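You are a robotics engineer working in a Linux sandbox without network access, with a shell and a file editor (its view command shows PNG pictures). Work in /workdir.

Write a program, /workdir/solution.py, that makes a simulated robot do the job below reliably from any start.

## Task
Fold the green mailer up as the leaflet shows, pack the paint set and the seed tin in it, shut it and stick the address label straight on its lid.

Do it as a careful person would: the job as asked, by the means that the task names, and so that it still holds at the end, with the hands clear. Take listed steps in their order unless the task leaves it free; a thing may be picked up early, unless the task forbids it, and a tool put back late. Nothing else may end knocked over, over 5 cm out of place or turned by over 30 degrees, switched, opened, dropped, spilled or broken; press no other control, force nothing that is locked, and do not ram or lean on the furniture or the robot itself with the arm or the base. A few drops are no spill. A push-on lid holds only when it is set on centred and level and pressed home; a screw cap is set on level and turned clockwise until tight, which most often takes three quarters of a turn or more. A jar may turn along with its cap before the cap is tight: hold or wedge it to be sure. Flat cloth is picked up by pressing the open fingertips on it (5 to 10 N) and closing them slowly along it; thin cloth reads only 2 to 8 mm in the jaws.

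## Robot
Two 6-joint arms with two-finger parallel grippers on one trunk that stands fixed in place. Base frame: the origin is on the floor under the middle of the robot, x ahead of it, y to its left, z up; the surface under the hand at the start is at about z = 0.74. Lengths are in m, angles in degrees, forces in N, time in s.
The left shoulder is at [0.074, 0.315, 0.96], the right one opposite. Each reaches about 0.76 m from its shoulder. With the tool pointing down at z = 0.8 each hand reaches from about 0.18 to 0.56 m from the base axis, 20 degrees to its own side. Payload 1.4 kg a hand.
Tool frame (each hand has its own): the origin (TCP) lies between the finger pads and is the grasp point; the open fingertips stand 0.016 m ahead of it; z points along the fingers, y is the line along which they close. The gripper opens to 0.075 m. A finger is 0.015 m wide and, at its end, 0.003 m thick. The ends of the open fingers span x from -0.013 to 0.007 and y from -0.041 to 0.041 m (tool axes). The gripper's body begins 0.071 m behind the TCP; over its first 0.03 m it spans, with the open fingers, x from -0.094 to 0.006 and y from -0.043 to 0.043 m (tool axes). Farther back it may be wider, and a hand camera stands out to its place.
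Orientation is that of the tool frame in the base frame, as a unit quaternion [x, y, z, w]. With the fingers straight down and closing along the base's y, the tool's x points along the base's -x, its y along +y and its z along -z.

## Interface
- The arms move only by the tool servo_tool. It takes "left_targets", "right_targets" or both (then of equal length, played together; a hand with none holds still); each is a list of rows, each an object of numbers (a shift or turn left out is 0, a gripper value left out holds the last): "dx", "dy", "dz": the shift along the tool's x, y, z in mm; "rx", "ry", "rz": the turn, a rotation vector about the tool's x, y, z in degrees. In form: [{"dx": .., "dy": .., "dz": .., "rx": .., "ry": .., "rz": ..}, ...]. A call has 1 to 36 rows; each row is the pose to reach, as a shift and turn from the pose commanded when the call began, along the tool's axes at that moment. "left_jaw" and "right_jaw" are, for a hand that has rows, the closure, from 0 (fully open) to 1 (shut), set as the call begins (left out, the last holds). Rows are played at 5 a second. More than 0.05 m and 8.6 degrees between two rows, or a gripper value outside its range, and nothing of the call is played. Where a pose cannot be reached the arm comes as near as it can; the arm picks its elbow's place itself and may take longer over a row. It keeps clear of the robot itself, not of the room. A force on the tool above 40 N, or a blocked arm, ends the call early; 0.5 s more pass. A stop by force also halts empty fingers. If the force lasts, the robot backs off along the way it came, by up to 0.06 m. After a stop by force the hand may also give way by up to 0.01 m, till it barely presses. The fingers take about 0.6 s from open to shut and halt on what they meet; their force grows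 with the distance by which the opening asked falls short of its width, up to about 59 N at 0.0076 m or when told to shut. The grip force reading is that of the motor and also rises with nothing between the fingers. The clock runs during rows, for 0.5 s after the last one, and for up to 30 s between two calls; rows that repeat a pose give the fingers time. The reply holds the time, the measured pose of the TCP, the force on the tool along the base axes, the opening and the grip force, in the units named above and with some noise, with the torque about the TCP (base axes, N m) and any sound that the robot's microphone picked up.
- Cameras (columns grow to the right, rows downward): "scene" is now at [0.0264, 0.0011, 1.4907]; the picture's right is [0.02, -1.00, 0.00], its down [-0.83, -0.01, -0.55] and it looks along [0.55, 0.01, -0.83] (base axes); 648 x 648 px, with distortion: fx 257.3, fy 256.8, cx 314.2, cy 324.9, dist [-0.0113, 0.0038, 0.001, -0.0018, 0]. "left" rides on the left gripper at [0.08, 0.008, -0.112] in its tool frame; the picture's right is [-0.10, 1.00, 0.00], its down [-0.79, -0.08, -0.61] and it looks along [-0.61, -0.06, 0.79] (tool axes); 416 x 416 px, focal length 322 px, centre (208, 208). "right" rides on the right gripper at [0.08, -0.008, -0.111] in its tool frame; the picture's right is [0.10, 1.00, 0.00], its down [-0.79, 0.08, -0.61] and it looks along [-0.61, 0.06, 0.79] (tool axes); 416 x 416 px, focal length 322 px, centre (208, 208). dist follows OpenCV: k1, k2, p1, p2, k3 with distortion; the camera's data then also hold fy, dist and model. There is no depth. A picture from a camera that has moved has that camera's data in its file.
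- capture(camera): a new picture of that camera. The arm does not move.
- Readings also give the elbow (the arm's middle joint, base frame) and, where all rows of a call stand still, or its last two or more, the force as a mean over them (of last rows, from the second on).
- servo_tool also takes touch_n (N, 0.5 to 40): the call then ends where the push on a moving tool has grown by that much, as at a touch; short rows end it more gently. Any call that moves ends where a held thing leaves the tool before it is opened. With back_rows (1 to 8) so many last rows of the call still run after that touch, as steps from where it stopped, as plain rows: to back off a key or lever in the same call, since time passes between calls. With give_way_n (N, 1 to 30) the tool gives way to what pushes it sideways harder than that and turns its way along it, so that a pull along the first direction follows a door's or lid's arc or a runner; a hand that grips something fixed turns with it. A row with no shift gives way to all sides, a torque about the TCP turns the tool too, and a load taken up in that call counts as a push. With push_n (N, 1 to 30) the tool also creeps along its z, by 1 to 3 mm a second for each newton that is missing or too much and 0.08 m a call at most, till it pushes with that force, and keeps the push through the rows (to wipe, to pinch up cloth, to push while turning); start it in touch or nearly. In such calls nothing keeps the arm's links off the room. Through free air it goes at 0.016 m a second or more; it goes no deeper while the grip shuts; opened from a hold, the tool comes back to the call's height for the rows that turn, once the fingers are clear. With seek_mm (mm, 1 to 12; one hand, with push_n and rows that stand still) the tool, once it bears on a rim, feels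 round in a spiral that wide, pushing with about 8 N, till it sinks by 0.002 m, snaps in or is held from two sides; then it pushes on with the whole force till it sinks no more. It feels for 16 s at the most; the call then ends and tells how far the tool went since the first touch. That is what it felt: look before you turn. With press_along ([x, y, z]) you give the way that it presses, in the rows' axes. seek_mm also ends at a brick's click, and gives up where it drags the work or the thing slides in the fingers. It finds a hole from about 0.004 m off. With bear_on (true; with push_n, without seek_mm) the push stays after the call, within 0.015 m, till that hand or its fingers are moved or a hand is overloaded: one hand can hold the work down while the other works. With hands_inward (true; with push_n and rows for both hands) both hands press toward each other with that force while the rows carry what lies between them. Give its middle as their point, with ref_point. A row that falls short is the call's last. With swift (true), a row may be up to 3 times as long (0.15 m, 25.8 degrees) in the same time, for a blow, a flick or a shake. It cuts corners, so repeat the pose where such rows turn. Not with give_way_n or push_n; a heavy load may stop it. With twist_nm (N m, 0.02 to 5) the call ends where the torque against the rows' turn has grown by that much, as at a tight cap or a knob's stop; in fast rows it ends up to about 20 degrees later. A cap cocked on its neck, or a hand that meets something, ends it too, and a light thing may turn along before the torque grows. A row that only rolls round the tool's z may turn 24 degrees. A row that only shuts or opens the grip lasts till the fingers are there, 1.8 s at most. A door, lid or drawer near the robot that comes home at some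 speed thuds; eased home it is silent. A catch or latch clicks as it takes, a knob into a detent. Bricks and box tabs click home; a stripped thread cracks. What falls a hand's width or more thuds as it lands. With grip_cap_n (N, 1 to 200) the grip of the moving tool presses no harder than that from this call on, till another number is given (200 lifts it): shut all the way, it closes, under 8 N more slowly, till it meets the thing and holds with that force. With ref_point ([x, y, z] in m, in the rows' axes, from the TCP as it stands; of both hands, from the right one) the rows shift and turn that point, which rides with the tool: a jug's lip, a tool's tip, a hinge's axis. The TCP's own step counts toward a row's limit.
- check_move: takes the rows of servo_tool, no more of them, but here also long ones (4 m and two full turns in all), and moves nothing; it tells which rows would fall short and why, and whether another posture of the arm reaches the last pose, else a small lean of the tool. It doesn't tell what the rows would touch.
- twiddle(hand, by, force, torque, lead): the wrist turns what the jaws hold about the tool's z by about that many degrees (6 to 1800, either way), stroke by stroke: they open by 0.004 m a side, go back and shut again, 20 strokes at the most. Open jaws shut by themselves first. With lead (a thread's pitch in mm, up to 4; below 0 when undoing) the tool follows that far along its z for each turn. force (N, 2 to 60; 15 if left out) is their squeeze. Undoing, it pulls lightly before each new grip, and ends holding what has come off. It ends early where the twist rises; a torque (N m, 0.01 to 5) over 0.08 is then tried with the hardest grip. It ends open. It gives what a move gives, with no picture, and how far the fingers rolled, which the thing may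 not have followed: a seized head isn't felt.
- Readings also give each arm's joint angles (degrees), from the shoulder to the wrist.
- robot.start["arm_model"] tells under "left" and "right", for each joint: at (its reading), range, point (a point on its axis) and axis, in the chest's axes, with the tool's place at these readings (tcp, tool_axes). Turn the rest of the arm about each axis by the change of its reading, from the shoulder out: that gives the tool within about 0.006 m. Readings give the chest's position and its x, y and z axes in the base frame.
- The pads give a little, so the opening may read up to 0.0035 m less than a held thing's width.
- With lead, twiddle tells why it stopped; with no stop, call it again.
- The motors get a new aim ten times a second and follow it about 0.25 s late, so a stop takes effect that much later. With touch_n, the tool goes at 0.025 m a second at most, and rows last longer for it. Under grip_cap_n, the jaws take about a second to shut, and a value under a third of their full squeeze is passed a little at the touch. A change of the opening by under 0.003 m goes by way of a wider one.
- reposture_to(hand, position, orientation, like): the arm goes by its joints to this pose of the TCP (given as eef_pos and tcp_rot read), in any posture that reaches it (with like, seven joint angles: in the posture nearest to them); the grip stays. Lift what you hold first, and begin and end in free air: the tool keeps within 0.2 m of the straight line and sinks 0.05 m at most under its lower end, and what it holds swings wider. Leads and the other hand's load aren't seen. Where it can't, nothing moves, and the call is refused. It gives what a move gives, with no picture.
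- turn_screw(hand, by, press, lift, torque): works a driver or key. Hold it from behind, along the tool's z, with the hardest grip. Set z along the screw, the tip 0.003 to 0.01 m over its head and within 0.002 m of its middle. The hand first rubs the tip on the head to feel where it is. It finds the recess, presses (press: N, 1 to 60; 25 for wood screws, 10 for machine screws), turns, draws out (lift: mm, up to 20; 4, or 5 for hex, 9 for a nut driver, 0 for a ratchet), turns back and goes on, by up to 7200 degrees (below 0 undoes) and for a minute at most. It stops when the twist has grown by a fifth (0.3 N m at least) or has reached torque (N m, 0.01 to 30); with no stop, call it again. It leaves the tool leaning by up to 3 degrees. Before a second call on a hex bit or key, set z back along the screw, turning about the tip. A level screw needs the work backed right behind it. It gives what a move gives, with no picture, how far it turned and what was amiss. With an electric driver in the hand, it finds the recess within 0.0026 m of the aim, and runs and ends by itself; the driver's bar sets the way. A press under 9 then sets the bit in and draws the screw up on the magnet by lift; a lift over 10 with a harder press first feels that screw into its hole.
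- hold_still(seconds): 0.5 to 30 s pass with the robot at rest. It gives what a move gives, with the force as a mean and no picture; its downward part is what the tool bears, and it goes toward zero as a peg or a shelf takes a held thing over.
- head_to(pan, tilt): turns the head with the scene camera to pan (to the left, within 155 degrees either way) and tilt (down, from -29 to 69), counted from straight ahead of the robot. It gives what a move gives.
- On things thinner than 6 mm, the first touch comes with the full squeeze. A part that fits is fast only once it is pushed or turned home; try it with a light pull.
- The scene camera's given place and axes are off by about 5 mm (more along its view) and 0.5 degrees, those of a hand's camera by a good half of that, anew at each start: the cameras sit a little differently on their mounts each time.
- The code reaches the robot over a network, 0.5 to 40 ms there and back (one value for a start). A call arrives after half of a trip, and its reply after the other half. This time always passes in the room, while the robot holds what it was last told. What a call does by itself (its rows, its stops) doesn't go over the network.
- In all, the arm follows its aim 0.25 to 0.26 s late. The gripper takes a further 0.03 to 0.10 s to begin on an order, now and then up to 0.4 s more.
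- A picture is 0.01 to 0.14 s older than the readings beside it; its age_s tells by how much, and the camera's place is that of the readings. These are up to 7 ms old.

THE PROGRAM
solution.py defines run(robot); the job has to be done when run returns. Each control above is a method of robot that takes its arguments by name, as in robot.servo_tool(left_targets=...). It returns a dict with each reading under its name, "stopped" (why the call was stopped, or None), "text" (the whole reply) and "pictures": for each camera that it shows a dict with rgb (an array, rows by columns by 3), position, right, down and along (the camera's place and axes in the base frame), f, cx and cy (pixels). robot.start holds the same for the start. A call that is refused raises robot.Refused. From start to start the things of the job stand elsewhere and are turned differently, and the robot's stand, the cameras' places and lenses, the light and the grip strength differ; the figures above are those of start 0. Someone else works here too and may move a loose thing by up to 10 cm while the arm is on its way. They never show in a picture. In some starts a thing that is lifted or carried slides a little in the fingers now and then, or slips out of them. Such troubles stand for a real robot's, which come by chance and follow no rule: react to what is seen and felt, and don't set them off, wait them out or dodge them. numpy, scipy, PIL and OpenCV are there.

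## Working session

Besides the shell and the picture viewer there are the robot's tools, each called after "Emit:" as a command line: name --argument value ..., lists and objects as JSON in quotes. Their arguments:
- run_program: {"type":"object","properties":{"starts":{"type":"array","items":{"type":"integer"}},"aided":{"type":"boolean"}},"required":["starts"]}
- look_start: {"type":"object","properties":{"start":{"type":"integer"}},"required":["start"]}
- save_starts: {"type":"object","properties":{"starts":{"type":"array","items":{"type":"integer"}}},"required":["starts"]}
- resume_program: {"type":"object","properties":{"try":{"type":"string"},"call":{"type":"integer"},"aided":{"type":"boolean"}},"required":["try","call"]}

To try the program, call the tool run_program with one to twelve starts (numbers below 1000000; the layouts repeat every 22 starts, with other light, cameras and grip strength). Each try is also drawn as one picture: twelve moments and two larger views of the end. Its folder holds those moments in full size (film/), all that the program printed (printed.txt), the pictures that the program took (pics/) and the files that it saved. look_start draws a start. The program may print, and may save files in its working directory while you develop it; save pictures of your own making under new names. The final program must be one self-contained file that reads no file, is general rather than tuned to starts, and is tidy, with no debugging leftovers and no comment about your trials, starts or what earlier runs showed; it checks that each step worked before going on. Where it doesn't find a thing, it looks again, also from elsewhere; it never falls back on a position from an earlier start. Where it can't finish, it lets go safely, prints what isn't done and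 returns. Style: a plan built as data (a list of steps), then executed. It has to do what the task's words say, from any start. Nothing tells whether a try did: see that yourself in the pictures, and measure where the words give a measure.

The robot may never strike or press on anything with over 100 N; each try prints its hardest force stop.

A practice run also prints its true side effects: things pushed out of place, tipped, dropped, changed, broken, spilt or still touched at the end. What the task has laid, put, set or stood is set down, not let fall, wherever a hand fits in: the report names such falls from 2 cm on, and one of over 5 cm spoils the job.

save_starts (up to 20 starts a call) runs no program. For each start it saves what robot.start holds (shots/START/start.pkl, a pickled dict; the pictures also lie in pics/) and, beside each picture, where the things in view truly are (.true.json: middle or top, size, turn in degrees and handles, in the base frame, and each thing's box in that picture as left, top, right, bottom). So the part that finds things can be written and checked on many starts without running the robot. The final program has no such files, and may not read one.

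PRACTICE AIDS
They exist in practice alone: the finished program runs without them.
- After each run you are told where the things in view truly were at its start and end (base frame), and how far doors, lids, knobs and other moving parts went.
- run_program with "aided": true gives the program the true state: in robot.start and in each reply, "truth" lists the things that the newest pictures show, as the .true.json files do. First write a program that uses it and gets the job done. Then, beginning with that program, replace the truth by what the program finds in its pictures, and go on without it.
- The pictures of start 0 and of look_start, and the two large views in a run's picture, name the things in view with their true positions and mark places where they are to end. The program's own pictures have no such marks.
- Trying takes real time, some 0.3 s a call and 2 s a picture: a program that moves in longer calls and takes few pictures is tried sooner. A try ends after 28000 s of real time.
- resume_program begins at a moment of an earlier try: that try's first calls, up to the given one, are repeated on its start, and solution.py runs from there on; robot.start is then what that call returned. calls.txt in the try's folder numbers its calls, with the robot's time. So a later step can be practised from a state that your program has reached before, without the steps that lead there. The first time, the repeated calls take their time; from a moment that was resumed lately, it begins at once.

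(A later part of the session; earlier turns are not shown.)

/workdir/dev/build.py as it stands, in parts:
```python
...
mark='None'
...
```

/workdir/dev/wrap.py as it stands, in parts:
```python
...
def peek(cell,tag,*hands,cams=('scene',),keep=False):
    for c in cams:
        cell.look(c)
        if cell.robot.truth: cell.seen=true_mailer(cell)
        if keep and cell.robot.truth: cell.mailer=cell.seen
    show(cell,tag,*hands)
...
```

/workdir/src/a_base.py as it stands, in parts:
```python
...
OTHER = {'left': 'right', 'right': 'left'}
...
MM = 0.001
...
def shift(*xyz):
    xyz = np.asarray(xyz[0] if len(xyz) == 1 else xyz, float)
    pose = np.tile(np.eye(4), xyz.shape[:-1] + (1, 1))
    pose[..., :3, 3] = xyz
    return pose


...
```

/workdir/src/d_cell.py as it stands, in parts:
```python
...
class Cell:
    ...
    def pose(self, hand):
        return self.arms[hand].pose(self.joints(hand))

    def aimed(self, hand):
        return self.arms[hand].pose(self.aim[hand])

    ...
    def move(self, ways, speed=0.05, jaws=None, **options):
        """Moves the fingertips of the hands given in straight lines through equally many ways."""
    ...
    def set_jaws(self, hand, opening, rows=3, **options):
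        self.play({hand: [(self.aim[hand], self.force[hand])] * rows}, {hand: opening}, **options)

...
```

```bash
cd /workdir && cat src/g_fold.py; cat dev/f10.py dev/common.py dev/wrap.py
```

```text
# -------------------------------------------------------------------------------------- folding

FRONT, BACK = 'front wall', 'back wall'


def above(pose, height):
    return shift(0, 0, height * MM) @ pose


def press(cell, hand, way):
    """Sets the shut fingertips down on the card and leans on them."""
    cell.travel(hand, above(way.pose, 20), 0)
    cell.move({hand: [Way(way.pose), Way(way.pose, way.force * (0, 0, 1))]})


def unpress(cell, hand, height=25):
    cell.move({hand: [cell.aimed(hand), above(cell.aimed(hand), height)]})


def stroke(cell, hand, inward, outward, spots, most=4, dwell=0):
    """One hand goes through the touches while the other holds the mailer down at one of the spots.
    The crease is given `dwell` seconds to set."""
    ways, hold, worst = plan_pair(cell, hand, inward + outward, spots)
    inward, outward = ways[:len(inward)], ways[len(inward):]
    press(cell, OTHER[hand], hold)
    cell.travel(hand, inward[0].pose, 0)
    gone = cell.follow(hand, inward[1:], most)
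    if dwell:
        cell.wait(dwell)
    probe(cell, 'dwelt', hand)
    cell.move({hand: outward if gone > len(inward) - 3 else [Way(way.pose) for way in inward[gone - 1::-1]]}, speed=0.08)
    unpress(cell, OTHER[hand])


def prise(cell, hand, panel, edge, spots, passes):
    """Creases a flat panel by the friction of a fingertip on its cut edge, in passes of (push, angle)."""
    way, hold, worst = plan_prise(cell, hand, panel, edge, spots)
    radius = way(90).pose[2, 3] - way(0).pose[2, 3]
    press(cell, OTHER[hand], hold)
    cell.travel(hand, way(0, 0, 0, 12, 15).pose, 30)
    for push, goal in passes:
        cell.move({hand: [way(0, 0, 0, 12, 5), way(0, 0, -3, 12), way(0, 1.5, -3)]}, speed=0.025)
        floor = cell.pose(hand)[2, 3]
        too_low = (floor - way(0).pose[2, 3]) / MM
        cell.move({hand: [way(0, push, -3), way(0, push)], OTHER[hand]: [hold, hold]})
        reached, lift = -5, 1.5
        for _ in range(16):
            before, reached = reached, np.degrees(np.arcsin(np.clip((cell.pose(hand)[2, 3] - floor - 2 * MM) / radius, 0, 1)))
            probe(cell, f'a{reached:.0f}', hand)
            if reached > goal or np.linalg.norm(cell.push(hand)) < 0.45 * push:
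                break
            lift += np.clip(0.1 * (7 - reached + before), -0.2, 0.5)
            cell.move({hand: [way(reached + 5, push, lift, -0.6 * push, 4 + too_low)]}, speed=0.04)
        cell.wait(4)
        cell.move({hand: [Way(cell.pose(hand)), way(reached - 10, 0, 0, 18, 10), way(reached / 3, 0, 0, 18)],
                   OTHER[hand]: [Way(hold.pose, hold.force * (0, 0, 1))] * 3})
    unpress(cell, OTHER[hand])


def prise_wing(cell, hand):
    s = SIDE[hand]
    prise(cell, hand, hand + ' lid wing', (s * 136, 187), [(-s * 50, 187), (-s * 20, 187)], [(9.5, 22), (4.5, 42)])
    cell.mailer[hand + ' lid wing'] = 25


def under_wing(mailer, hand):
    """Touches that bring the fingertips under the lid's raised wing."""
    s = SIDE[hand]
    return [Touch(mailer, None, (s * 155, 187, 15)), Touch(mailer, None, (s * 150, 187, 4)),
            Touch(mailer.changed({hand + ' lid wing': 50}), None, (s * 100, 187, 3))]


def crease_front(cell, hand):
    """Rears the mailer up from its front wall, which then stands high enough for a finger."""
    s, spot = SIDE[hand], (SIDE[hand] * 58, 187, 0)
    entry = under_wing(cell.mailer, hand)
    up = arc(entry[-1].mailer.changed({'rear': 6, FRONT: 6, BACK: 4, 'lid': 2}),
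             {'rear': 72, FRONT: 72, BACK: 8, 'lid': 4}, 'lid', spot, 1)
    ease = arc(up[-1].mailer, {'rear': 38, FRONT: 38, BACK: 0, 'lid': 0}, 'lid', spot)[1:]
    down = arc(ease[-1].mailer, {'rear': 8}, 'lid', spot)[1:] + [Touch(entry[-1].mailer, None, (s * 160, 187, 10))]
    ways, hold, worst = plan_pair(cell, hand, entry + up + ease + down, [(0, -73), (s * 25, -73)], held=-len(down))
    press(cell, OTHER[hand], hold)
    cell.travel(hand, ways[0].pose, 0)
    cell.move({hand: ways[1:-len(down)]}, speed=0.07)
    unpress(cell, OTHER[hand], 60)
    cell.move({hand: ways[-len(down):]})
    cell.mailer[FRONT] = 36


def raise_back(cell, hand):
    s, spot = SIDE[hand], (SIDE[hand] * 58, 187, 0)
    entry = under_wing(cell.mailer, hand)
    up = arc(entry[-1].mailer.changed({BACK: 12, 'lid': 5}), {BACK: 100, 'lid': 7}, 'lid', spot, (1.7, 1.2))
    ease = arc(up[-1].mailer, {BACK: 42, 'lid': 0}, 'lid', spot, (1, 0), (s * 58, 187, 12))
    stroke(cell, hand, entry + up, ease + [Touch(ease[-1].mailer, 'lid', (s * 150, 187, 12))],
           [(-s * 40, -10), (-s * 20, -10), (-s * 40, -25), (-s * 20, -25)])
    cell.mailer[BACK] = 45


def stand_front(cell, hand):
    x, mailer = SIDE[hand] * 15, cell.mailer
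    up = arc(mailer, {FRONT: 146}, FRONT, (x, -110, 0), (1, 3), (x, -108, 0))
    ease = arc(up[-2].mailer, {FRONT: 80}, FRONT, (x, -108, 0), (2, 0), (x, -110, 10))
    stroke(cell, hand, [Touch(mailer, FRONT, (x, -122, 10))] + up, ease, [(-x, 22), (-2 * x, 22)], 8, 30)
    cell.mailer[FRONT] = 83


def stand_back(cell, hand):
    s, mailer, spot = SIDE[hand], cell.mailer, (SIDE[hand] * 45, 170, 0)
    entry = [Touch(mailer, 'lid', (s * x, 170, 14)) for x in (150, 45)]
    up = arc(mailer, {BACK: 137, 'lid': 10}, 'lid', spot, (0.3, 1.5)) + [Touch(mailer.changed({BACK: 142, 'lid': 16}), 'lid', spot, 2)]
    ease = arc(up[-2].mailer, {BACK: 78, 'lid': 2}, 'lid', spot, (1, 0), (s * 45, 170, 12))
    stroke(cell, hand, entry + up, ease + [Touch(ease[-1].mailer, 'lid', (s * 150, 170, 12))],
           [(-s * 140, 0), (-s * 125, -10), (-s * 175, 0)], dwell=30)
    cell.mailer.update({BACK: 83, 'lid': 4})


def fold_ear(cell, hand, wall):
    s, mailer, ear = SIDE[hand], cell.mailer, f"{hand} {wall.split()[0]} ear"
    x, y = s * 132, 72 * (1 if wall == BACK else -1)
    fold = arc(mailer, {ear: 146, wall: 86}, ear, (x, y, 0), 1.1, step=20)
    ease = arc(fold[-1].mailer, {ear: 75}, ear, (x, y, 0), 0, (x, y, 10))
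    stroke(cell, hand, [Touch(mailer, ear, (s * 150, y * 1.1, 12)), Touch(mailer, ear, (x, y, 10))] + fold, ease,
           [(-s * 30, 0), (-s * 45, 0), (-s * 30, -y / 4)], 2.5, 15)
    cell.mailer[ear] = 82


def prise_side(cell, hand):
    s = SIDE[hand]
    prise(cell, hand, hand + ' inner wall', (s * 225.6, 0), [(-s * 40, 0), (-s * 20, 0)], [(9.5, 48), (9, 42)])
    cell.mailer.update({hand + ' wall top': 1, hand + ' inner wall': 20})


def draw_ears(cell, hand, square, other_ways):
    """A finger on each of this side's ears draws the front and back walls upright."""
    s, mailer, ears = SIDE[hand], cell.mailer, (hand + ' front ear', hand + ' back ear')

    def way(state, lean, push):
        frames = state.frames()
        a, b = [apply(frames[ear] @ inverse(PANELS[ear].hinge), np.array([s * 128, y, CARD / 2]) * MM)
                for ear, y in zip(ears, (-110, 110))]
        return Way(shift((a + b) / 2) @ turn('z', mailer['yaw'] + 90 - 90 * s) @ turn('y', lean) @ DOWN @ shift(13 * MM, 0, -7 * MM),
                   np.array([0, 0, -push]), np.linalg.norm(a - b) / MM - 4)

    options = [[way(mailer, lean, 1.5), way(square, lean, 7)] for lean in (40, 35, 45, 30, 25, 20)]
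    (first, last), worst = best_ways(cell, hand, options, [mailer, square], other_ways, ears)
    cell.travel(hand, above(first.pose, 15), first.opening)
    cell.move({hand: [first, Way(first.pose, last.force * 0.8)]}, speed=0.025)
    probe(cell, 'on', hand)
    return last


def roll_side(cell, hand):
    """The inner finger stands the side up against the ears and rolls it over, pushing close to the
    two creases so that both bend. The outer finger comes down behind the wall."""
    s, mailer = SIDE[hand], cell.mailer
    names = outer, top, inner = [f'{hand} {name}' for name in ('outer wall', 'wall top', 'inner wall')]
    rest = np.array([mailer[name] for name in names])
    # the three creases; the fingertip's place on the inner wall and the opening (mm); outward lean; push
    stages = [(rest - (12, 0, 0), 17, 42, 48, 0), (rest, 17, 42, 48, 0.3),
              ((72, *rest[1:] + (6, 3)), 17, 42, 48, 1.2), ((91, *rest[1:] + (12, 6)), 17, 42, 44, 2.4),
              ((91, 62, 44), 17, 37, 32, 4.5), ((91, 77, 47), 17, 33, 24, 4.5), ((90, 91, 50), 18, 28, 15, 4.5),
              ((90, 93, 64), 21, 22, 8, 3), ((90, 90, 84), 26, 14, 2, 0)]
    states = [mailer.changed({FRONT: 90, BACK: 90, **dict(zip(names, row[0]))}) for row in stages]
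    options = [[Way(shift(apply(frame, (0, place * MM, -3 * MM))) @ turn('z', mailer['yaw']) @ turn('y', s * lean)
                    @ shift(s * opening / 2 * MM, 0, 0) @ turn('z', 90) @ DOWN @ turn('y', -tilt) @ shift(0, 0, -16 * MM),
                    frame[:3, 2] * push, opening)
                for state, (_, place, opening, lean, push) in zip(states, stages) for frame in [state.frames()[inner]]]
               for tilt in (25, 30, 35, 40, 45, 50)]
    ways, worst = best_ways(cell, hand, options, states, skip=(*names, hand + ' front ear', hand + ' back ear'))
    loose = mailer[OTHER[hand] + ' wall top'] < 80
    if loose:
        drawn = draw_ears(cell, OTHER[hand], states[-1], ways[-3:])
    else:
        hold, cost = plan_hold(cell, OTHER[hand], [(-s * 50, 0), (-s * 35, 0)], np.array([0, 0, -10]), states[-1:], ways[-3:])
        press(cell, OTHER[hand], hold)
    cell.travel(hand, ways[0].pose, ways[0].opening)
    cell.follow(hand, ways[1:4], 3)
    if loose:
        cell.move({OTHER[hand]: [drawn] * 3}, jaws={OTHER[hand]: drawn.opening - 4}, grip_cap_n=8)
        probe(cell, 'drawn', OTHER[hand])
    cell.follow(hand, ways[4:], 8, grip_cap_n=25)
    cell.mailer.update(dict.fromkeys(names, 90))


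def raise_side(cell, hand):
    """Stands the side up against the ears, and there breaks the crease on top of the outer wall."""
    s, mailer = SIDE[hand], cell.mailer
    outer, top, inner = (f'{hand} {name}' for name in ('outer wall', 'wall top', 'inner wall'))
    lifted, spot = mailer.changed({top: 4, inner: max(mailer[inner], 28)}), (s * 178, 0, 0)
    entry = [Touch(mailer, None, (s * 243, 0, 20)), Touch(mailer, None, (s * 237, 0, 4)),
             Touch(lifted.changed({outer: 8}), None, (s * 205, 0, 5))]
    backed = 97 + 0.15 * (180 - mailer[FRONT] - mailer[BACK])
    up = arc(lifted.changed({outer: 20}), {outer: 92}, inner, spot, 1.5, step=20)
    over = [Touch(mailer.changed(dict(zip((outer, top, inner), angles))), inner, spot, push)
            for *angles, push in ((backed, 10, 32, 3.5), (backed, 22, 38, 5), (backed - 3, 38, 42, 5),
                                  (86, 52, 45, 5), (72, 64, 45, 5.5))]
    ease = arc(over[-1].mailer, {outer: 50, top: 38, inner: 27}, inner, spot, 0, (s * 178, 0, 18), 20)
    stroke(cell, hand, entry + up + over, ease, [(-s * 30, 0), (-s * 10, 0)], 8, 8)
    cell.mailer.update({outer: 50, top: 37, inner: 27})


def square_wall(cell, hand, wall):
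    """Nudges a wall that has been pushed outwards upright again."""
    s, mailer = SIDE[hand], cell.mailer
    panel, x, y = ('lid', s * 55, 160) if wall == BACK else (FRONT, s * 55, -106)
    entry = [Touch(mailer, panel, (s * 150, y, 14)), Touch(mailer, panel, (x, y, 14))]
    up = arc(mailer, {wall: 97}, panel, (x, y, 0), (0, 0.5), step=8)
    ease = [Touch(mailer.changed({wall: 84}), panel, (along, y, 14)) for along in (x, s * 150)]
    stroke(cell, hand, entry + up, ease, [(-s * 30, 0), (-s * 45, 0), (-s * 30, -15)], 2, 5)
    cell.mailer[wall] = 84


def seat_side(cell, hand):
    clicks = (hand == 'right')
    for n in (25,60):
        cell.set_jaws(hand, 0, 6, grip_cap_n=n)
        peek(cell, f'sq{n}', hand, cams=[hand,OTHER[hand]])
    mark(cell,'sq'+hand)
    assert cell.clicks > clicks
    cell.set_jaws(hand, 30)
    cell.move({hand: [above(cell.aimed(hand), 55)]})
    unpress(cell, OTHER[hand])
QUIET=['a']
def main(cell):
  do(cell,'pl',prise_side,'left')
  do(cell,'pr',prise_side,'right')
  for h in HANDS:
    do(cell,'r'+h,raise_side,h)
    assert cell.mailer[h+' outer wall']>30
    roll_side(cell,h)
    do(cell,'s'+h,seat_side,h)
def upright(cell,hand,point):
    d=point[:2]-cell.arms[hand].foot[:2,3]
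    return shift(point)@turn('z',np.degrees(np.arctan2(d[1],d[0])))@DOWN@turn('y',-np.clip((np.linalg.norm(d)-0.36)*150,8,40))@shift(0,0,-0.016)
def drag(cell,goal,spots={'left':(-125,20),'right':(125,20)}):
    goal=cell.mailer.changed(goal)
    P={h:upright(cell,h,cell.mailer.at(*spots[h],CARD)[:3,3]) for h in HANDS};F=np.array([0,0,-5.])
    G={h:upright(cell,h,goal.at(*spots[h],CARD)[:3,3]) for h in HANDS};D={h:F+2.8*unit(apply(G[h],TIP)-apply(P[h],TIP)) for h in HANDS}
    for h in HANDS: cell.travel(h,above(P[h],20),0)
    cell.move({h:[P[h],Way(P[h],F),Way(P[h],D[h]),Way(G[h],D[h])] for h in HANDS},speed=0.04)
    cell.move({h:[cell.pose(h),above(cell.pose(h),30)] for h in HANDS})
    cell.mailer=goal
QUIET=[]
def probe(cell,tag,hand):
    if not any(tag.startswith(q) for q in QUIET): peek(cell,tag,hand,cams=[hand])
def do(cell,name,f,*a):
    f(cell,*a);k=len(cell.robot.pics);V=watch(cell);T={}
    cell.mailer=m=fit_mailer(V,cell.mailer,[n for n in STEP_TO if 'top' not in n])
    for p in cell.robot.pics[k:]:
        p['watch']=name
        T.update({n:v for n,v in p['true'].items() if n in('x','y','yaw') and 'green mailer' in p['fresh'] or 'green mailer '+n in p['fresh']})
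    if not T: cell.mailer=Mailer(p['mailer'])
    mark(cell,name);print('     misfit',*[f'{SH.get(n,n)}{m[n]-T[n]:+.0f}' for n in T if abs(m[n]-T[n])>4])

# ===== development wrapper =====
import pickle, sys, traceback, base64, zlib, time
np.set_printoptions(suppress=True, linewidth=200, precision=1)
SH={'front wall':'F','back wall':'B','lid':'lid','tuck flap':'tuck'}
for s_ in HANDS:
    for n_,k_ in (('front ear','fe'),('back ear','be'),('outer wall','o'),('wall top','t'),('inner wall','i'),('lid wing','w')): SH[s_+' '+n_]=s_[0].upper()+k_
class Spy:
    def __init__(s, r): s.r=r; s.start=r.start; s.Refused=r.Refused; s.n=0; s.truth={}; s.pics=[]; s.t=0; s.fresh=[]; s.note(r.start)
    def note(s, o):
        s.t=o.get('t',s.t)
        if o.get('truth') is not None:
            s.fresh=[t['name'] for t in o['truth']]
            for t in o['truth']: s.truth[t['name']]=t
    def __getattr__(s, k):
        def f(**kw):
            s.n+=1; o=getattr(s.r,k)(**kw); s.note(o)
            for line in o['text'].splitlines():
                if any(w in line for w in ('click','thud','sound','heard','crack')): print('   sound',s.t,line[:100])
            return o
        return f
def true_mailer(cell):
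    T=cell.robot.truth; m=Mailer(cell.mailer or {})
    for n in SH:
        if 'green mailer '+n in cell.robot.fresh: m[n]=T['green mailer '+n]['now']
    if 'green mailer' in cell.robot.fresh:
        t=T['green mailer']; d=getattr(cell,'gauge',(0,0,0)); m.update(x=t['centre'][0]*1000+d[0],y=t['centre'][1]*1000+d[1],yaw=t['yaw']+d[2],tilt=t['tilt'])
    m.fresh=[n for n in SH if 'green mailer '+n in cell.robot.fresh]+['x','y','yaw','tilt']*('green mailer' in cell.robot.fresh)
    return m
LAST=Mailer()
def brief(m):
    c=[n for n in ('x','y','yaw','tilt',*SH) if n in m.fresh and abs(m[n]-LAST[n])>1.4];LAST.update({n:m[n] for n in c})
    return ' '.join(f"{SH.get(n,n)}={m[n]:.0f}" for n in c)
def show(cell, tag='', *hands):
    s=f"{cell.robot.t:.0f} #{cell.robot.n} {tag} "; I=inverse(cell.mailer.pose)
    for h in hands:
        s+=f"{h[0]}{np.round(apply(I@cell.pose(h),TIP)/MM).astype(int).tolist()} e{np.round(I[:3,:3]@(apply(cell.pose(h),TIP)-apply(cell.aimed(h),TIP))/MM).astype(int).tolist()} F{np.round(I[:3,:3]@cell.push(h),1).tolist()} w{cell.grip(h):.0f} "
    print((s+(brief(true_mailer(cell)) if cell.robot.truth else '')).replace(', ',','))
_look=Cell.look
def look_(s,c):
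    v=_look(s,c); s.robot.pics.append(dict(n=s.robot.n,cam=c,picture=v.lens,pose=v.pose,balls=[s.arms[h].balls(s.joints(h),s.grip(h)) for h in HANDS],mailer=dict(s.mailer or {}),true=dict(true_mailer(s)),truth=dict(s.robot.truth),fresh=s.robot.fresh,tool={h:s.pose(h) for h in HANDS})); return v
Cell.look=look_
def plain(v):
    if isinstance(v,Mailer): return ('@M',{k:float(x) for k,x in v.items()})
    if isinstance(v,Block): return ('@B',plain(v.pose),plain(v.size))
    if isinstance(v,Arm): return ('@A','left' if v.foot[1,3]>0 else 'right',plain(v.error))
    if isinstance(v,np.ndarray): return ('@N',v.tolist())
    if isinstance(v,np.generic): return v.item()
    if isinstance(v,dict): return {k:plain(x) for k,x in v.items()}
    if isinstance(v,(list,tuple)): return [plain(x) for x in v]
    return v
def rich(v):
    if isinstance(v,tuple):
        if v[0]=='@M': return Mailer(v[1])
        if v[0]=='@B': return Block(rich(v[1]),rich(v[2]))
        if v[0]=='@N': return np.array(v[1])
        a=Arm(v[1]); a.error=rich(v[2]); return a
    if isinstance(v,dict): return {k:rich(x) for k,x in v.items()}
    if isinstance(v,list): return [rich(x) for x in v]
    return v
def mark(cell,name):
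    open(f'mark_{name}.txt','w').write(repr((cell.robot.n,plain({k:v for k,v in cell.__dict__.items() if k not in('robot','reply')}))))
    show(cell,'== '+str(name))
def run(robot):
    spy=Spy(robot); out=sys.stdout; sys.stdout=open('out.txt','w',buffering=1)
    try:
        if MARK:
            cell=Cell.__new__(Cell); cell.__dict__.update(rich(MARK[1])); cell.__dict__.setdefault("clicks",0); cell.robot=spy; cell.reply=robot.start; spy.n=MARK[0]
            if 'left_eef_pos' not in robot.start: cell.wait(0.5)
        else: cell=Cell(spy)
        main(cell)
    except Exception: print([(f.name,f.lineno) for f in traceback.extract_tb(sys.exc_info()[2])][1:], repr(sys.exc_info()[1])[:400])
    sys.stdout.close(); sys.stdout=out
    pickle.dump(spy.pics,open('views.pkl','wb'))
def peek(cell,tag,*hands,cams=('scene',),keep=False):
    for c in cams:
        cell.look(c)
        if cell.robot.truth: cell.seen=true_mailer(cell)
        if keep and cell.robot.truth: cell.mailer=cell.seen
    show(cell,tag,*hands)
def att(cell,pose):
    R=inverse(cell.mailer.pose)[:3,:3]@pose[:3,:3];z=-R[:,2]
    return f"[lean{np.degrees(np.arccos(min(1,z[2]))):.0f}@{np.degrees(np.arctan2(z[1],z[0])):.0f} cam@{np.degrees(np.arctan2(R[1,0],R[0,0])):.0f}]"
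def told(cell,tag,plan):
    ways,hold,c=plan;A=[att(cell,w.pose) for w in ways]
    print(tag,f'strain {c:.2f} hold',att(cell,hold.pose),(apply(inverse(cell.mailer.pose)@hold.pose,TIP)/MM).round()[:2],'push',*[a for i,a in enumerate(A) if i==0 or a!=A[i-1]]);return ways,hold
def terms(cell,hand,way,mailer,others):
    arm,o=cell.arms[hand],cell.arms[OTHER[hand]];q=arm.joints(way.pose);led=q+arm.lead(q,way.force)
    s=np.minimum(q-arm.LOW,arm.HIGH-q);c,r=arm.balls(np.nan_to_num(q),0);add=np.r_[np.repeat([0.1,0.016,0.011,0.005],2),np.zeros(len(r)-8)]
    G={'table':c[:,2]-TABLE+add-r,**{k:b.distance(c)-r for k,b in cell.blocks.items()},**{SH.get(n,n):mailer.distance(c,[p for p in PANELS if p!=n])+add-r for n in PANELS}}
    k=min(G,key=lambda k:G[k].min())
    ap=min([min(cell.apart({hand:q,OTHER[hand]:o.joints(w.pose)},dict(left=0,right=0)),cell.apart({hand:led,OTHER[hand]:o.joints(w.pose)+o.lead(o.joints(w.pose),w.force)},dict(left=0,right=0))) for w in others]+[1])
    return f"{att(cell,way.pose)} J{s.argmin()+1}:{s.min():.0f} {k}#{G[k].argmin()}:{G[k].min()/MM:.0f} ap{ap/MM:.0f} sag{np.linalg.norm((arm.read_pose(led)-arm.read_pose(q))[:3,3])/MM:.0f}"
_pp=plan_pair
def plan_pair(cell,hand,touches,*a,**k):
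    ways,hold,c=_pp(cell,hand,touches,*a,**k)
    C=[strain(cell,hand,w.pose[None],w.force,[t.mailer],[hold])[0] for w,t in zip(ways,touches)]
    for i in sorted(np.argsort(C)[-2:]):
        if C[i]>0.6: print(f'   way{i} {C[i]:.1f}',terms(cell,hand,ways[i],touches[i].mailer,[hold]))
    C=[strain(cell,OTHER[hand],hold.pose[None],hold.force,[t.mailer],ways)[0] for t in touches[:k.get('held')]];i=np.argmax(C)
    if C[i]>0.6: print(f'   hold{i} {C[i]:.1f}',terms(cell,OTHER[hand],hold,touches[i].mailer,ways))
    told(cell,sys._getframe(2).f_code.co_name,(ways,hold,c))
    return ways,hold,c
def told(cell,tag,plan):
    ways,hold,c=plan;A=[att(cell,ways[i].pose) for i in np.linspace(0,len(ways)-1,4).astype(int)]
    print(tag,f'strain {c:.2f} hold',att(cell,hold.pose),(apply(inverse(cell.mailer.pose)@hold.pose,TIP)/MM).round()[:2],'push',*[a for i,a in enumerate(A) if i==0 or a!=A[i-1]]);return ways,hold
```

```bash
cd /workdir && cat src/b_sight.py; cat dev/build.py dev/ed.py dev/st.py dev/last.py dev/mont.py dev/f1.py dev/f7.py dev/f9.py o.sh; cat dev/fake.py
```

```text
# ---------------------------------------------------------------------------------------- sight

def grown(mask, pixels):
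    disc = cv2.getStructuringElement(cv2.MORPH_ELLIPSE, (2 * abs(pixels) + 1,) * 2)
    return (cv2.dilate if pixels > 0 else cv2.erode)(mask.astype(np.uint8), disc) > 0


def blurred(image, pixels):
    return cv2.GaussianBlur(image.astype(np.float32), (0, 0), pixels)


def sample(image, pixels, beyond=0):
    return map_coordinates(image, [pixels[..., 1], pixels[..., 0]], order=1, cval=beyond, output=float)


def given_pose(picture):
    pose = shift(picture['position'])
    pose[:3, :3] = Rotation.from_matrix(
        np.column_stack([picture['right'], picture['down'], picture['along']])).as_matrix()
    return pose


class View:
    """A picture, the best known pose of its camera, and which of its pixels show green card or an arm."""

    def __init__(self, picture, pose, balls=()):
        self.lens, self.pose = picture, pose
        self.rgb = blurred(picture['rgb'], 0.7)
        self.shape = self.rgb.shape[:2]
        red, green, blue = np.moveaxis(self.rgb, -1, 0)
        total = red + green + blue + 40
        self.tint, self.light = green - red, green
        self.green = (self.tint > 0.055 * total) & (green - blue > 0.015 * total)
        near_arm = np.zeros(self.shape, np.uint8)
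        for centres, radii in balls:
            depths = apply(inverse(pose), centres)[:, 2]
            for pixel, radius, depth in zip(self.project(centres), radii, depths):
                if depth > 0.04 and np.abs(pixel).max() < 2000:
                    cv2.circle(near_arm, tuple(map(int, pixel)), int((radius + 0.022) / depth * picture['f']), 1, -1)
        warm = red - blue > 0.06 * total
        self.hidden = grown(grown((near_arm > 0) & ~self.green & ~(warm & (red > 75)), -2), 4).astype(np.float32)
        self.body = blurred(grown(grown(self.green, 3), -3), 2)

    @cached_property
    def edges(self):
        """For eight directions, how clear an edge of the card (0 to 1) lies near each pixel."""
        slopes = [np.gradient(self.tint) / (np.abs(blurred(self.tint, 2)) + 25), np.gradient(1.3 * np.log(self.light + 20))]
        maps = []
        for c, s in zip(*cos_sin(np.arange(8) * 22.5)):
            clear = np.max([np.abs(c * dx + s * dy) - np.abs(c * dy - s * dx) for dy, dx in slopes], 0)
            clear = np.clip(clear / 0.12 - 0.15, 0, 1) * grown(self.green, 2)
            maps.append(blurred(cv2.dilate(clear, np.ones((3, 3))), 1.2))
        return np.array(maps)

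    @cached_property
    def votes(self):
        """For each pixel, 1 for card, -1 against it, 0 where an arm hides it."""
        return (2 * self.body - 1) * (1 - self.hidden)

    def project(self, points, pose=None):
        local = apply(inverse(self.pose if pose is None else pose), points)
        x, y = np.moveaxis(np.clip(local[..., :2] / np.maximum(local[..., 2:], 1e-3), -50, 50), -1, 0)
        if 'dist' in self.lens:
            k1, k2, p1, p2, k3 = self.lens['dist']
            r = np.minimum(x * x + y * y, 4)
            gain = 1 + r * (k1 + r * (k2 + r * k3))
            x, y = (x * gain + 2 * p1 * x * y + p2 * (r + 2 * x * x),
                    y * gain + 2 * p2 * x * y + p1 * (r + 2 * y * y))
        f = self.lens['f']
        return np.stack([f * x + self.lens['cx'], self.lens.get('fy', f) * y + self.lens['cy']], -1)


def make_rims():
    """Points along all panels' outlines: the panel's number, the place and outward normal in its
    frame, and the panel across the crease there (-1 at a cut edge)."""
    names, flat, rows = list(PANELS), Mailer().frames(), []
    for number, (name, panel) in enumerate(PANELS.items()):
        kin = [n for n in names if n == panel.parent or PANELS[n].parent == name]
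        for a, b in zip(panel.outline, np.roll(panel.outline, -1, 0)):
            count = int(np.linalg.norm(b - a) / (5 * MM))
            normal = np.cross(unit(b - a), (0, 0, 1))
            for point in a + np.outer((np.arange(count) + 0.5) / max(count, 1), b - a):
                beyond = apply(flat[name], point + normal * 0.5 * MM)
                across = [names.index(n) for n in kin if outside(n, apply(inverse(flat[n]), beyond)) < 0]
                x, y = abs(beyond[0]) / MM, beyond[1] / MM
                if not (x < 14 and y < -115) and not (x > 225 and 16 < abs(y) < 43):    # notch and tabs
                    rows.append((number, point, normal, across[0] if across else -1))
    return [np.array(column) for column in zip(*rows)]


RIM_PANEL, RIM_POINT, RIM_NORMAL, RIM_ACROSS = make_rims()
SIDES = np.array([panel.sides for panel in PANELS.values()], np.float32)
CORNERS = np.array([np.vstack([panel.outline] + [panel.outline[-1]] * (8 - len(panel.outline))) for panel in PANELS.values()])


def placed(frames, panels, local):
    return np.einsum('nij,nj->ni', frames[panels, :3, :3], local) + frames[panels, :3, 3]


def visible_rims(view, frames, every=1):
    """The rims that should show in a view: panel, place in it, pixel, outward direction in the
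    picture, and whether more of the mailer lies behind."""
    eye, into = view.pose[:3, 3], inverse(frames)
    eyes = apply(into, eye)
    facing = np.sign(eyes[:, 2])
    chosen = np.flatnonzero(((RIM_ACROSS < 0) | (facing[RIM_PANEL] != facing[RIM_ACROSS]))
                            & (np.arange(len(RIM_PANEL)) % every == 0))
    panels, normals = RIM_PANEL[chosen], RIM_NORMAL[chosen]
    local = RIM_POINT[chosen] + np.outer(facing[panels], (0, 0, CARD / 2 * MM))
    points, past = placed(frames, panels, local), placed(frames, panels, local + 3 * MM * normals)

    def crossings(ends):
        ways = into[:, :3, :3] @ (ends - eye).T
        share = -eyes[:, 2:] / (ways[:, 2] + 1e-12)
        beyond = (SIDES[..., :3] @ (eyes[..., None] + ways * share[:, None]).astype(np.float32) - SIDES[..., 3:]).max(1)
        return share * ((beyond < 1.5 * MM) & (np.arange(len(frames))[:, None] != panels))

    share = crossings(points)
    covered, backed = ((share > 0) & (share < 1)).any(0), (crossings(past) > 0.98).any(0)
    slant = np.abs((unit(eye - points) * frames[panels, :3, 2]).sum(1))
    pixels, ahead, aside = view.project([points, placed(frames, panels, local + np.cross((0, 0, MM), normals)), past])
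    outward = unit((ahead - pixels)[:, ::-1] * (1, -1))
    outward *= np.sign(((aside - pixels) * outward).sum(1))[:, None]
    keep = ~covered & (slant > 0.03) & (sample(view.hidden, pixels, 1) < 0.1) & ((points - eye) @ view.pose[:3, 2] > 0.03)
    return panels[keep], local[keep], pixels[keep], outward[keep], backed[keep]


def edge_strengths(view, pixels, outward, backed, reach):
    """How much the picture looks like a panel's rim, at offsets along each outward direction."""
    coarse = reach > 10
    offsets = np.arange(-reach - 2, reach + 2.1, 1.0 if coarse else 0.5)
    line = pixels[:, None] + offsets[:, None] * outward[:, None]
    step = outward[:, None] * (2 if coarse else 0.8)
    if coarse:
        aside = step[..., ::-1] * (1, -1)
        strength = (sample(view.body, line - step) - sample(view.body, line + step)
                    - 1.5 * np.abs(sample(view.body, line - aside) - sample(view.body, line + aside)))
        strength *= ~backed[:, None]
    else:
        inner, outer = sample(view.tint, line - step), sample(view.tint, line + step)
        strength = np.minimum((inner - outer) / (np.abs(inner) + 25), 1)
        inner, outer = sample(view.light, line - step), sample(view.light, line + step)
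        shade = 1.5 * np.abs(inner - outer) / (np.maximum(inner, outer) + 20)
        green = view.green.astype(np.float32)
        strength = np.maximum(strength, np.minimum(shade, 0.5) * backed[:, None] * sample(green, line + 2 * step))
        strength *= sample(green, line - 2 * step)
    return offsets, np.maximum(strength, 0) * (sample(view.hidden, line + 2 * step, 1) < 0.1)


def find_rims(view, frames, reach):
    """Rims found within `reach` pixels of where they should be: panel, place, pixel found, direction."""
    panels, local, pixels, outward, backed = visible_rims(view, frames)
    offsets, strength = edge_strengths(view, pixels, outward, backed, reach)
    best = offsets[(strength * np.exp(-0.5 * (offsets / reach) ** 2)).argmax(1)]
    peak = strength ** 2 * (np.abs(offsets - best[:, None]) <= 1.5)
    offset = (peak * offsets).sum(1) / (peak.sum(1) + 1e-9)
    found = peak.max(1) > 0.15 ** 2
    return panels[found], local[found], (pixels + offset[:, None] * outward)[found], outward[found]


def fit_rims(views, model, spread, reaches, start=None):
    """Finds the numbers for which model(numbers) = (camera poses, mailer) best matches the views.
    Gives them and how many rim points of each view agree."""
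    spread = np.asarray(spread, float)
    numbers = np.zeros(len(spread)) if start is None else np.array(start, float)

    def state(values):
        poses, mailer = model(values)
        return poses, mailer.stack()

    def misses(values):
        poses, frames = state(values)
        return [((view.project(placed(frames, panels, local), pose) - pixels) * outward).sum(1)
                for view, pose, (panels, local, pixels, outward) in zip(views, poses, rims)]

    for reach in reaches:
        poses, frames = state(numbers)
        for view, pose in zip(views, poses):
            view.pose = pose
        rims = [find_rims(view, frames, reach) for view in views]
        miss = np.concatenate(misses(numbers))
        slope = np.array([np.concatenate(misses(numbers + nudge)) - miss for nudge in np.diag(spread / 1000)]).T * 1000
        change, noise = np.zeros(len(spread)), max(reach / 5, 0.6)
        for tolerance in noise * np.array([6, 3, 2, 1, 1, 1]):
            weight = 0.15 / noise ** 2 / (1 + ((miss + slope @ change) / tolerance) ** 2)
            change = -np.linalg.solve((slope.T * weight) @ slope + np.eye(len(spread)),
                                      (slope.T * weight) @ miss + numbers / spread)
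        numbers = numbers + change * spread
    for view, pose in zip(views, state(numbers)[0]):
        view.pose = pose
    return numbers, np.array([(np.abs(miss) < 2).sum() for miss in misses(numbers)])


def likeness(views, mailer, edges=True):
    """How well the mailer's outline and rims match the views, in cm of rim or cm2 of card."""
    frames, total = mailer.stack(), 0
    for view in views:
        filled = np.zeros(view.shape, np.uint8)
        for corners in np.round(view.project(apply(frames, CORNERS)) * 8).astype(np.int32):
            cv2.fillConvexPoly(filled, corners, 1, shift=3)
        pixel = np.linalg.norm(view.pose[:3, 3] - frames[0, :3, 3]) / view.lens['f'] * 100
        total += cv2.mean(view.votes, filled)[0] * cv2.countNonZero(filled) * pixel ** 2
        if edges:
            _, _, pixels, outward, _ = visible_rims(view, frames, 2)
            direction = np.round(np.degrees(np.arctan2(outward[:, 1], outward[:, 0])) / 22.5).astype(int) % 8
            columns, rows = np.round(pixels).astype(int).T
            total += (view.edges[direction, rows, columns] - 0.35).sum()
    return total


def fit_mailer(views, expected, creases):
    """The mailer's place and the angles of these creases as the views show them."""
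    keys, given = ['x', 'y', 'yaw', *creases], [view.pose for view in views]

    def slid(mailer):
        best = likeness(views, mailer, False)
        for step in (32, 16, 8, 4, 2):
            last = None
            while last is not mailer:
                last = mailer
                for key, size in (('x', 1), ('x', -1), ('y', 1), ('y', -1), ('yaw', 0.4), ('yaw', -0.4)):
                    tried = mailer.changed({key: mailer[key] + size * step})
                    if (score := likeness(views, tried, False)) > best + 0.5:
                        best, mailer = score, tried
        return mailer

    def swung(mailer, name):
        def score(angle):
            return likeness(views, mailer.changed({name: angle})) - 0.02 * abs(angle - expected[name])

        angle = max([mailer[name], *range(0, 181 if 'inner' in name else 121, 8)], key=score)
        return mailer.changed({name: max(angle + np.arange(-4, 5, 2), key=score)})

    def refined(mailer):
        def model(numbers):
            errors = numbers[len(keys):].reshape(-1, 2, 3)
            return ([pose @ rigid(move * MM, rotation) for pose, (move, rotation) in zip(given, errors)],
                    mailer.changed({key: mailer[key] + n for key, n in zip(keys, numbers)}))

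        spread = [20, 20, 10] + [10] * len(creases)
        for view in views:
            spread += [0.2] * 3 + [0.02] * 3 if view.joints is None else [2] * 3 + [0.5] * 3
        return model(fit_rims(views, model, spread, (6, 4, 3, 2))[0])[1]

    mailer = expected
    for _ in range(3):
        before, mailer = mailer, slid(mailer)
        for name in creases:
            mailer = swung(mailer, name)
        mailer = refined(mailer)
        if max(abs(mailer[key] - before[key]) for key in keys) < 6:
            break
    return mailer


class Map:
    """A view laid flat on a level plane, in cells of 2 mm: rows along x, columns along y."""

    CELL, CORNER, SHAPE = 2 * MM, np.array([0.1, -0.75]), (480, 780)

    def __init__(self, view, height):
        self.xy = np.moveaxis(np.indices(self.SHAPE), 0, -1) * self.CELL + self.CORNER
        self.pixels = view.project(np.dstack([self.xy, np.full(self.SHAPE, height)])).astype(np.float32)

    def of(self, image):
        return cv2.remap(image.astype(np.float32), self.pixels, None, cv2.INTER_LINEAR)


def find_blank(view):
    """The flat mailer's place, and the share of its outline that is green."""
    green = cv2.resize(Map(view, TABLE).of(view.green), None, fx=0.5, fy=0.5, interpolation=cv2.INTER_AREA)
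    cell, half, best = 2 * Map.CELL, 80, (-1, None)
    green = cv2.copyMakeBorder(green, *[half] * 4, cv2.BORDER_CONSTANT)
    for yaw in range(-180, 180, 3):
        stencil = np.zeros((2 * half + 1,) * 2, np.float32)
        for name, frame in Mailer(yaw=yaw).frames().items():
            corners = apply(frame, PANELS[name].outline)[:, 1::-1] / cell + half
            cv2.fillConvexPoly(stencil, np.round(corners * 8).astype(np.int32), 1, shift=3)
        _, share, _, (column, row) = cv2.minMaxLoc(cv2.matchTemplate(green, stencil / stencil.sum(), cv2.TM_CCORR))
        if share > best[0]:
            x, y = (Map.CORNER + np.array([row, column]) * cell) / MM
            best = share, Mailer(x=x, y=y, yaw=yaw)
    return best[::-1]
import sys,glob
# build.py experiment [run mark]
src=''.join(open(f).read() for f in sorted(glob.glob('/workdir/src/*.py')))
mark='None'
if len(sys.argv)>2:
    d=glob.glob(f'/workdir/runs/{sys.argv[2]}*')[0];mark=open(f'{d}/mark_{sys.argv[3]}.txt').read();print(d.split('/')[-1],'call',mark[1:mark.index(',')])
open('/workdir/solution.py','w').write(src+open('/workdir/dev/wrap.py').read()+f'\nnan=np.nan\nMARK={mark}\n'+open('/workdir/dev/common.py').read()+open(f'/workdir/dev/{sys.argv[1]}.py').read())
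compile(open('/workdir/solution.py').read(),'s','exec')
def sub(f,a,b):
    import glob
    f=glob.glob(f'/workdir/src/{f}_*.py')[0] if len(f)==1 else '/workdir/'+f
    s=open(f).read();assert a in s,(f,a);open(f,'w').write(s.replace(a,b))
def put(f,name,text):
    """replace the top-level def"""
    import glob,re
    f=glob.glob(f'/workdir/src/{f}_*.py')[0] if len(f)==1 else '/workdir/'+f
    s=open(f).read();m=re.search(r'^def '+name+r'\(.*?(?=^\n\n\S|\Z)',s,re.S|re.M)
    text=text.strip('\n')+'\n'
    s=s[:m.start()]+text+s[m.end():] if m else s+'\n\n'+text
    open(f,'w').write(s)
import sys,glob
sys.argv=['x'];exec(open('/workdir/dev/vis.py').read());exec(open('/workdir/dev/common.py').read())
def load(run,name):
    cell=Cell.__new__(Cell);cell.__dict__.update(rich(eval(open(glob.glob(f'/workdir/runs/{run}*')[0]+f'/mark_{name}.txt').read(),dict(nan=np.nan))[1]));return cell
import sys,glob,os
# last.py slice cols size [crop] : montage of the newest run's pictures
run=sorted(glob.glob('runs/*'))[-1];f=sorted(glob.glob(run+'/pics/*.png'),key=lambda p:int(os.path.basename(p).split('_')[0]))
f=eval('f['+sys.argv[1]+']')
os.system("python3 dev/mont.py %s '%s' %s"%(run[5:8],','.join(os.path.basename(x)[:-4] for x in f),' '.join(sys.argv[2:])))
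import sys,cv2,numpy as np,glob,os
# usage: mont.py run pattern [cols] [size] ; scene pictures are cropped to the table
run=sorted(glob.glob(f'runs/{sys.argv[1]}*'))[-1]
fs=sorted(sum([glob.glob(f'{run}/pics/{p}.png') for p in sys.argv[2].split(',')],[]))
cols=int(sys.argv[3]) if len(sys.argv)>3 else 3
S=int(sys.argv[4]) if len(sys.argv)>4 else 416
crop=[int(v) for v in sys.argv[5].split(',')] if len(sys.argv)>5 else None
ims=[]
for f in fs:
    im=cv2.imread(f)
    if 'scene' in f and crop: im=im[crop[1]:crop[1]+crop[2],crop[0]:crop[0]+crop[2]]
    im=cv2.resize(im,(S,S),interpolation=cv2.INTER_CUBIC)
    im=(255*(im/255.)**0.75).astype(np.uint8)
    cv2.putText(im,os.path.basename(f)[:-4],(3,14),0,0.5,(0,0,255),1)
    ims.append(im)
while len(ims)%cols: ims.append(np.zeros_like(ims[0]))
cv2.imwrite('tmp/a.png',np.vstack([np.hstack(ims[i:i+cols]) for i in range(0,len(ims),cols)]))
def main(cell):
    survey(cell)
    t=cell.robot.truth['green mailer'];m=cell.mailer
    cell.gauge=(m['x']-t['centre'][0]*1000,m['y']-t['centre'][1]*1000,0.3)
    cell.blocks['feeder']=Block(shift(0.503,-0.296,0.777)@turn('z',-100),(0.12,0.118,0.076))
    cell.blocks['label']=Block(shift(0.459,-0.288,0.812)@turn('z',-100),(0.06,0.08,0.01))
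    cell.blocks['leaflet']=Block(shift(0.83,0.07,0.89),(0.1,0.48,0.3))
    cell.blocks['board']=Block(shift(0.456,0.405,0.754)@turn('z',6),(0.13,0.18,0.028))
    for h in HANDS: calibrate(cell,h)
    mark(cell,'cal')
QUIET=['a']
def main(cell):
    do(cell,'near',drag,dict(x=338,yaw=-90))
    do(cell,'wing',prise_wing,'left')
    do(cell,'out',drag,dict(x=418,yaw=-90))
    do(cell,'rear',crease_front,'left')
    do(cell,'back1',raise_back,'left')
    do(cell,'front',stand_front,'left')
    do(cell,'back2',stand_back,'left')
    for h in HANDS:
        for w in (BACK,FRONT): do(cell,h[0]+w[0],fold_ear,h,w)
QUIET=['a','f']
def main(cell):
    do(cell,'front',stand_front,'left')
    do(cell,'back2',stand_back,'left')
    for h in HANDS:
        for w in (BACK,FRONT): do(cell,h[0]+w[0],fold_ear,h,w)
    for w in (BACK,FRONT): do(cell,'sq'+w[0],square_wall,'left',w)
cat $(ls -d /workdir/runs/* | tail -1)/out.txt
"""Dry run of solution.py on a robot that follows perfectly."""
import sys,os,pickle,numpy as np,time
sys.path.insert(0,'/workdir');os.chdir('/workdir/tmp')
import solution as S
class Fake:
    class Refused(Exception): pass
    def __init__(s):
        s.start=pickle.load(open('/workdir/shots/16/start.pkl','rb'));s.t=0;s.start.pop('truth',None)
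        st=S.rich(S.MARK[1]);s.P=st['command'];s.w={h:st['opening'][h]/1000 for h in S.HANDS};s.start.update(s.rep())
    def rep(s):
        o=dict(t=s.t,text='',stopped=None)
        for h in S.HANDS: o.update({h+'_eef_pos':s.P[h][:3,3],h+'_tcp_rot':S.Rotation.from_matrix(s.P[h][:3,:3]).as_quat(),h+'_grip_width':s.w[h]})
        return o
    def check_move(s,**k): return dict(text='')
    def hold_still(s,seconds): s.t+=seconds;return s.rep()
    def head_to(s,**k): return s.rep()
    def capture(s,camera): return dict(text='',pictures=s.start['pictures'])
    def servo_tool(s,**k):
        for h in S.HANDS:
            if h+'_targets' in k:
                r=list(k[h+'_targets'][-1].values());s.P[h]=s.P[h]@S.rigid(np.array(r[:3])/1000,r[3:]);n=len(k[h+'_targets'])
            if h+'_jaw' in k: s.w[h]=0.075*(1-k[h+'_jaw'])
        s.t+=n*0.2+0.5;return s.rep()
t=time.time();S.run(Fake());print(open('out.txt').read(),'cpu',round(time.time()-t))
```

```bash
cd /workdir && cat > dev/f11.py <<'EOF'
QUIET=['a']
def main(cell):
  h='left';s=-1
  P=cell.aimed(h)
  for dz,op in ((-18,28),(-30,30)):
    cell.set_jaws(h,op,3,grip_cap_n=60)
    Q=shift(cell.mailer.pose[:3,:3]@np.array([-s*5*MM,0,dz*MM]))@P
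    cell.move({h:[Q,Q]},speed=0.025)
    peek(cell,f'down{dz}',h,cams=[h])
    for n in (15,60):
      cell.set_jaws(h,0,6,grip_cap_n=n)
      peek(cell,f'sq{n}',h,cams=[h,OTHER[h]])
      if cell.clicks: break
    if cell.clicks: break
  mark(cell,'sq2')
  cell.set_jaws(h,30)
  peek(cell,f'open',h,cams=[h,OTHER[h]])
EOF
python3 dev/build.py f11 054 sqleft
```

```text
054_start16 call 730
```

Emit:
resume_program --try "054_start16" --call 730 --aided true

```text
start 16: the program ran to its end; ended at 1089 s after 30 calls; force stops 0; side effects: kit box right front ear is still touched; kit box right back ear is still touched; picture: runs/055_start16/film.png
truly, at the start (base frame, m): green mailer middle [0.44, 0.021, 0.741], turned -94.0 degrees; paint set middle [0.459, 0.448, 0.758], turned 6.0 degrees; green mailer inside top [0.444, 0.021, 0.743], turned -94.0 degrees; seed tin middle [0.468, 0.358, 0.758], turned 6.0 degrees; address label middle [0.467, -0.293, 0.815], turned -100.0 degrees; green mailer left front ear middle [0.36, 0.141, 0.741], turned to -0.0 degrees (shut 90.0, open 0.0); green mailer left wall top middle [0.45, 0.181, 0.741], turned to 0.0 degrees (shut 90.0, open 0.0); green mailer left inner wall middle [0.452, 0.215, 0.741], turned to 0.0 degrees (shut 90.0, open 0.0); green mailer left outer wall middle [0.447, 0.146, 0.741], turned to -0.0 degrees (shut 90.0, open 0.0); green mailer front wall middle [0.352, 0.026, 0.741], turned to 0.0 degrees (shut 90.0, open 0.0); green mailer left back ear middle [0.533, 0.13, 0.741], turned to 0.0 degrees (shut 90.0, open 0.0); label feeder middle [0.511, -0.301, 0.777], turned -100.0 degrees; gift board middle [0.464, 0.4, 0.744], turned 6.0 degrees; green mailer back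 wall middle [0.528, 0.016, 0.741], turned to -0.0 degrees (shut 90.0, open 0.0); green mailer right inner wall middle [0.428, -0.173, 0.741], turned to 0.0 degrees (shut 90.0, open 0.0); green mailer right front ear middle [0.346, -0.088, 0.741], turned to -0.0 degrees (shut 90.0, open 0.0)
truly, at the end (base frame, m): green mailer middle [0.418, 0.005, 0.741], turned -96.0 degrees; green mailer inside top [0.422, 0.005, 0.743], turned -96.0 degrees; green mailer left outer wall middle [0.427, 0.098, 0.773], turned to 89.8 degrees (shut 90.0, open 0.0); green mailer left front ear middle [0.393, 0.098, 0.774], turned to 89.5 degrees (shut 90.0, open 0.0); green mailer left wall top middle [0.426, 0.095, 0.806], turned to 72.9 degrees (shut 90.0, open 0.0); green mailer right back ear middle [0.442, -0.09, 0.773], turned to 84.4 degrees (shut 90.0, open 0.0); green mailer right front ear middle [0.375, -0.082, 0.774], turned to 88.6 degrees (shut 90.0, open 0.0); green mailer right outer wall middle [0.406, -0.119, 0.742], turned to 0.5 degrees (shut 90.0, open 0.0); green mailer right lid wing middle [0.469, -0.106, 0.86], turned to -1.2 degrees (shut 90.0, open 0.0); green mailer right wall top middle [0.403, -0.154, 0.742], turned to -1.2 degrees (shut 90.0, open 0.0); green mailer front wall middle [0.359, 0.011, 0.773], turned to 85.4 degrees (shut 90.0, open 0.0); green mailer back wall middle [0.475, -0.001, 0.773], turned to 87.7 degrees (shut 90.0, open 0.0); green mailer left lid wing middle [0.48, 0.103, 0.86], turned to 22.4 degrees (shut 90.0, open 0.0); green mailer right inner wall middle [0.399, -0.187, 0.751], turned to 17.0 degrees (shut 90.0, open 0.0); green mailer lid middle [0.478, -0.001, 0.859], turned to 0.5 degrees (shut 90.0, open 0.0); green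 mailer tuck flap middle [0.481, -0.001, 0.942], turned to 0.0 degrees (shut 90.0, open 0.0)
truly, parts that move: green mailer left front ear turns from 90 (shut) to 0 (open) degrees: -0 at the start, -0 to 139.8 on the way, 89.5 at the end; green mailer left wall top turns from 90 (shut) to 0 (open) degrees: 0 at the start, -5.2 to 92 on the way, 72.9 at the end; green mailer left inner wall turns from 90 (shut) to 0 (open) degrees: 0 at the start, 0 to 109.2 on the way, 106.2 at the end; green mailer left outer wall turns from 90 (shut) to 0 (open) degrees: -0 at the start, -0.1 to 98.9 on the way, 89.8 at the end; green mailer front wall turns from 90 (shut) to 0 (open) degrees: 0 at the start, 0 to 85.4 on the way, 85.4 at the end; green mailer left back ear turns from 90 (shut) to 0 (open) degrees: 0 at the start, 0 to 116.1 on the way, 89.5 at the end; green mailer back wall turns from 90 (shut) to 0 (open) degrees: -0 at the start, -0 to 87.7 on the way, 87.7 at the end; green mailer right inner wall turns from 90 (shut) to 0 (open) degrees: 0 at the start, 0 to 45.1 on the way, 17 at the end
```

```bash
cd /workdir && sh o.sh && python3 dev/last.py -8: 4 300
```

```text
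1076 #735 down-18 l[-86,6,29] e[-3,7,7] F[1.6,0.8,-2.7] w28 x=409 y=17 yaw=-96 F=85 Lfe=90 Lbe=90 Lo=90 Lt=89 Li=66 Rfe=80 Rbe=75
1078 #739 sq15 l[-89,6,29] e[-6,7,7] F[1.9,0.7,-2.7] w21 Li=74 Lw=22
1080 #743 sq60 l[-89,7,29] e[-7,8,7] F[2.1,0.6,-2.9] w9 y=11 Lt=71 Li=109 Rfe=87 Rbe=82
1083 #748 down-30 l[-84,0,13] e[-1,1,3] F[1.1,2.0,-3.1] w30 Lt=70
1086 #752 sq15 l[-89,0,13] e[-6,2,3] F[1.8,1.9,-3.3] w9 Lt=72 Rfe=89 Rbe=84
1088 #756 sq60 l[-89,0,13] e[-6,2,3] F[1.9,2.2,-3.4] w9 
1088 #756 == sq2 
1089 #760 open l[-83,1,14] e[-1,2,4] F[0.9,1.9,-2.7] w30 Li=106
```

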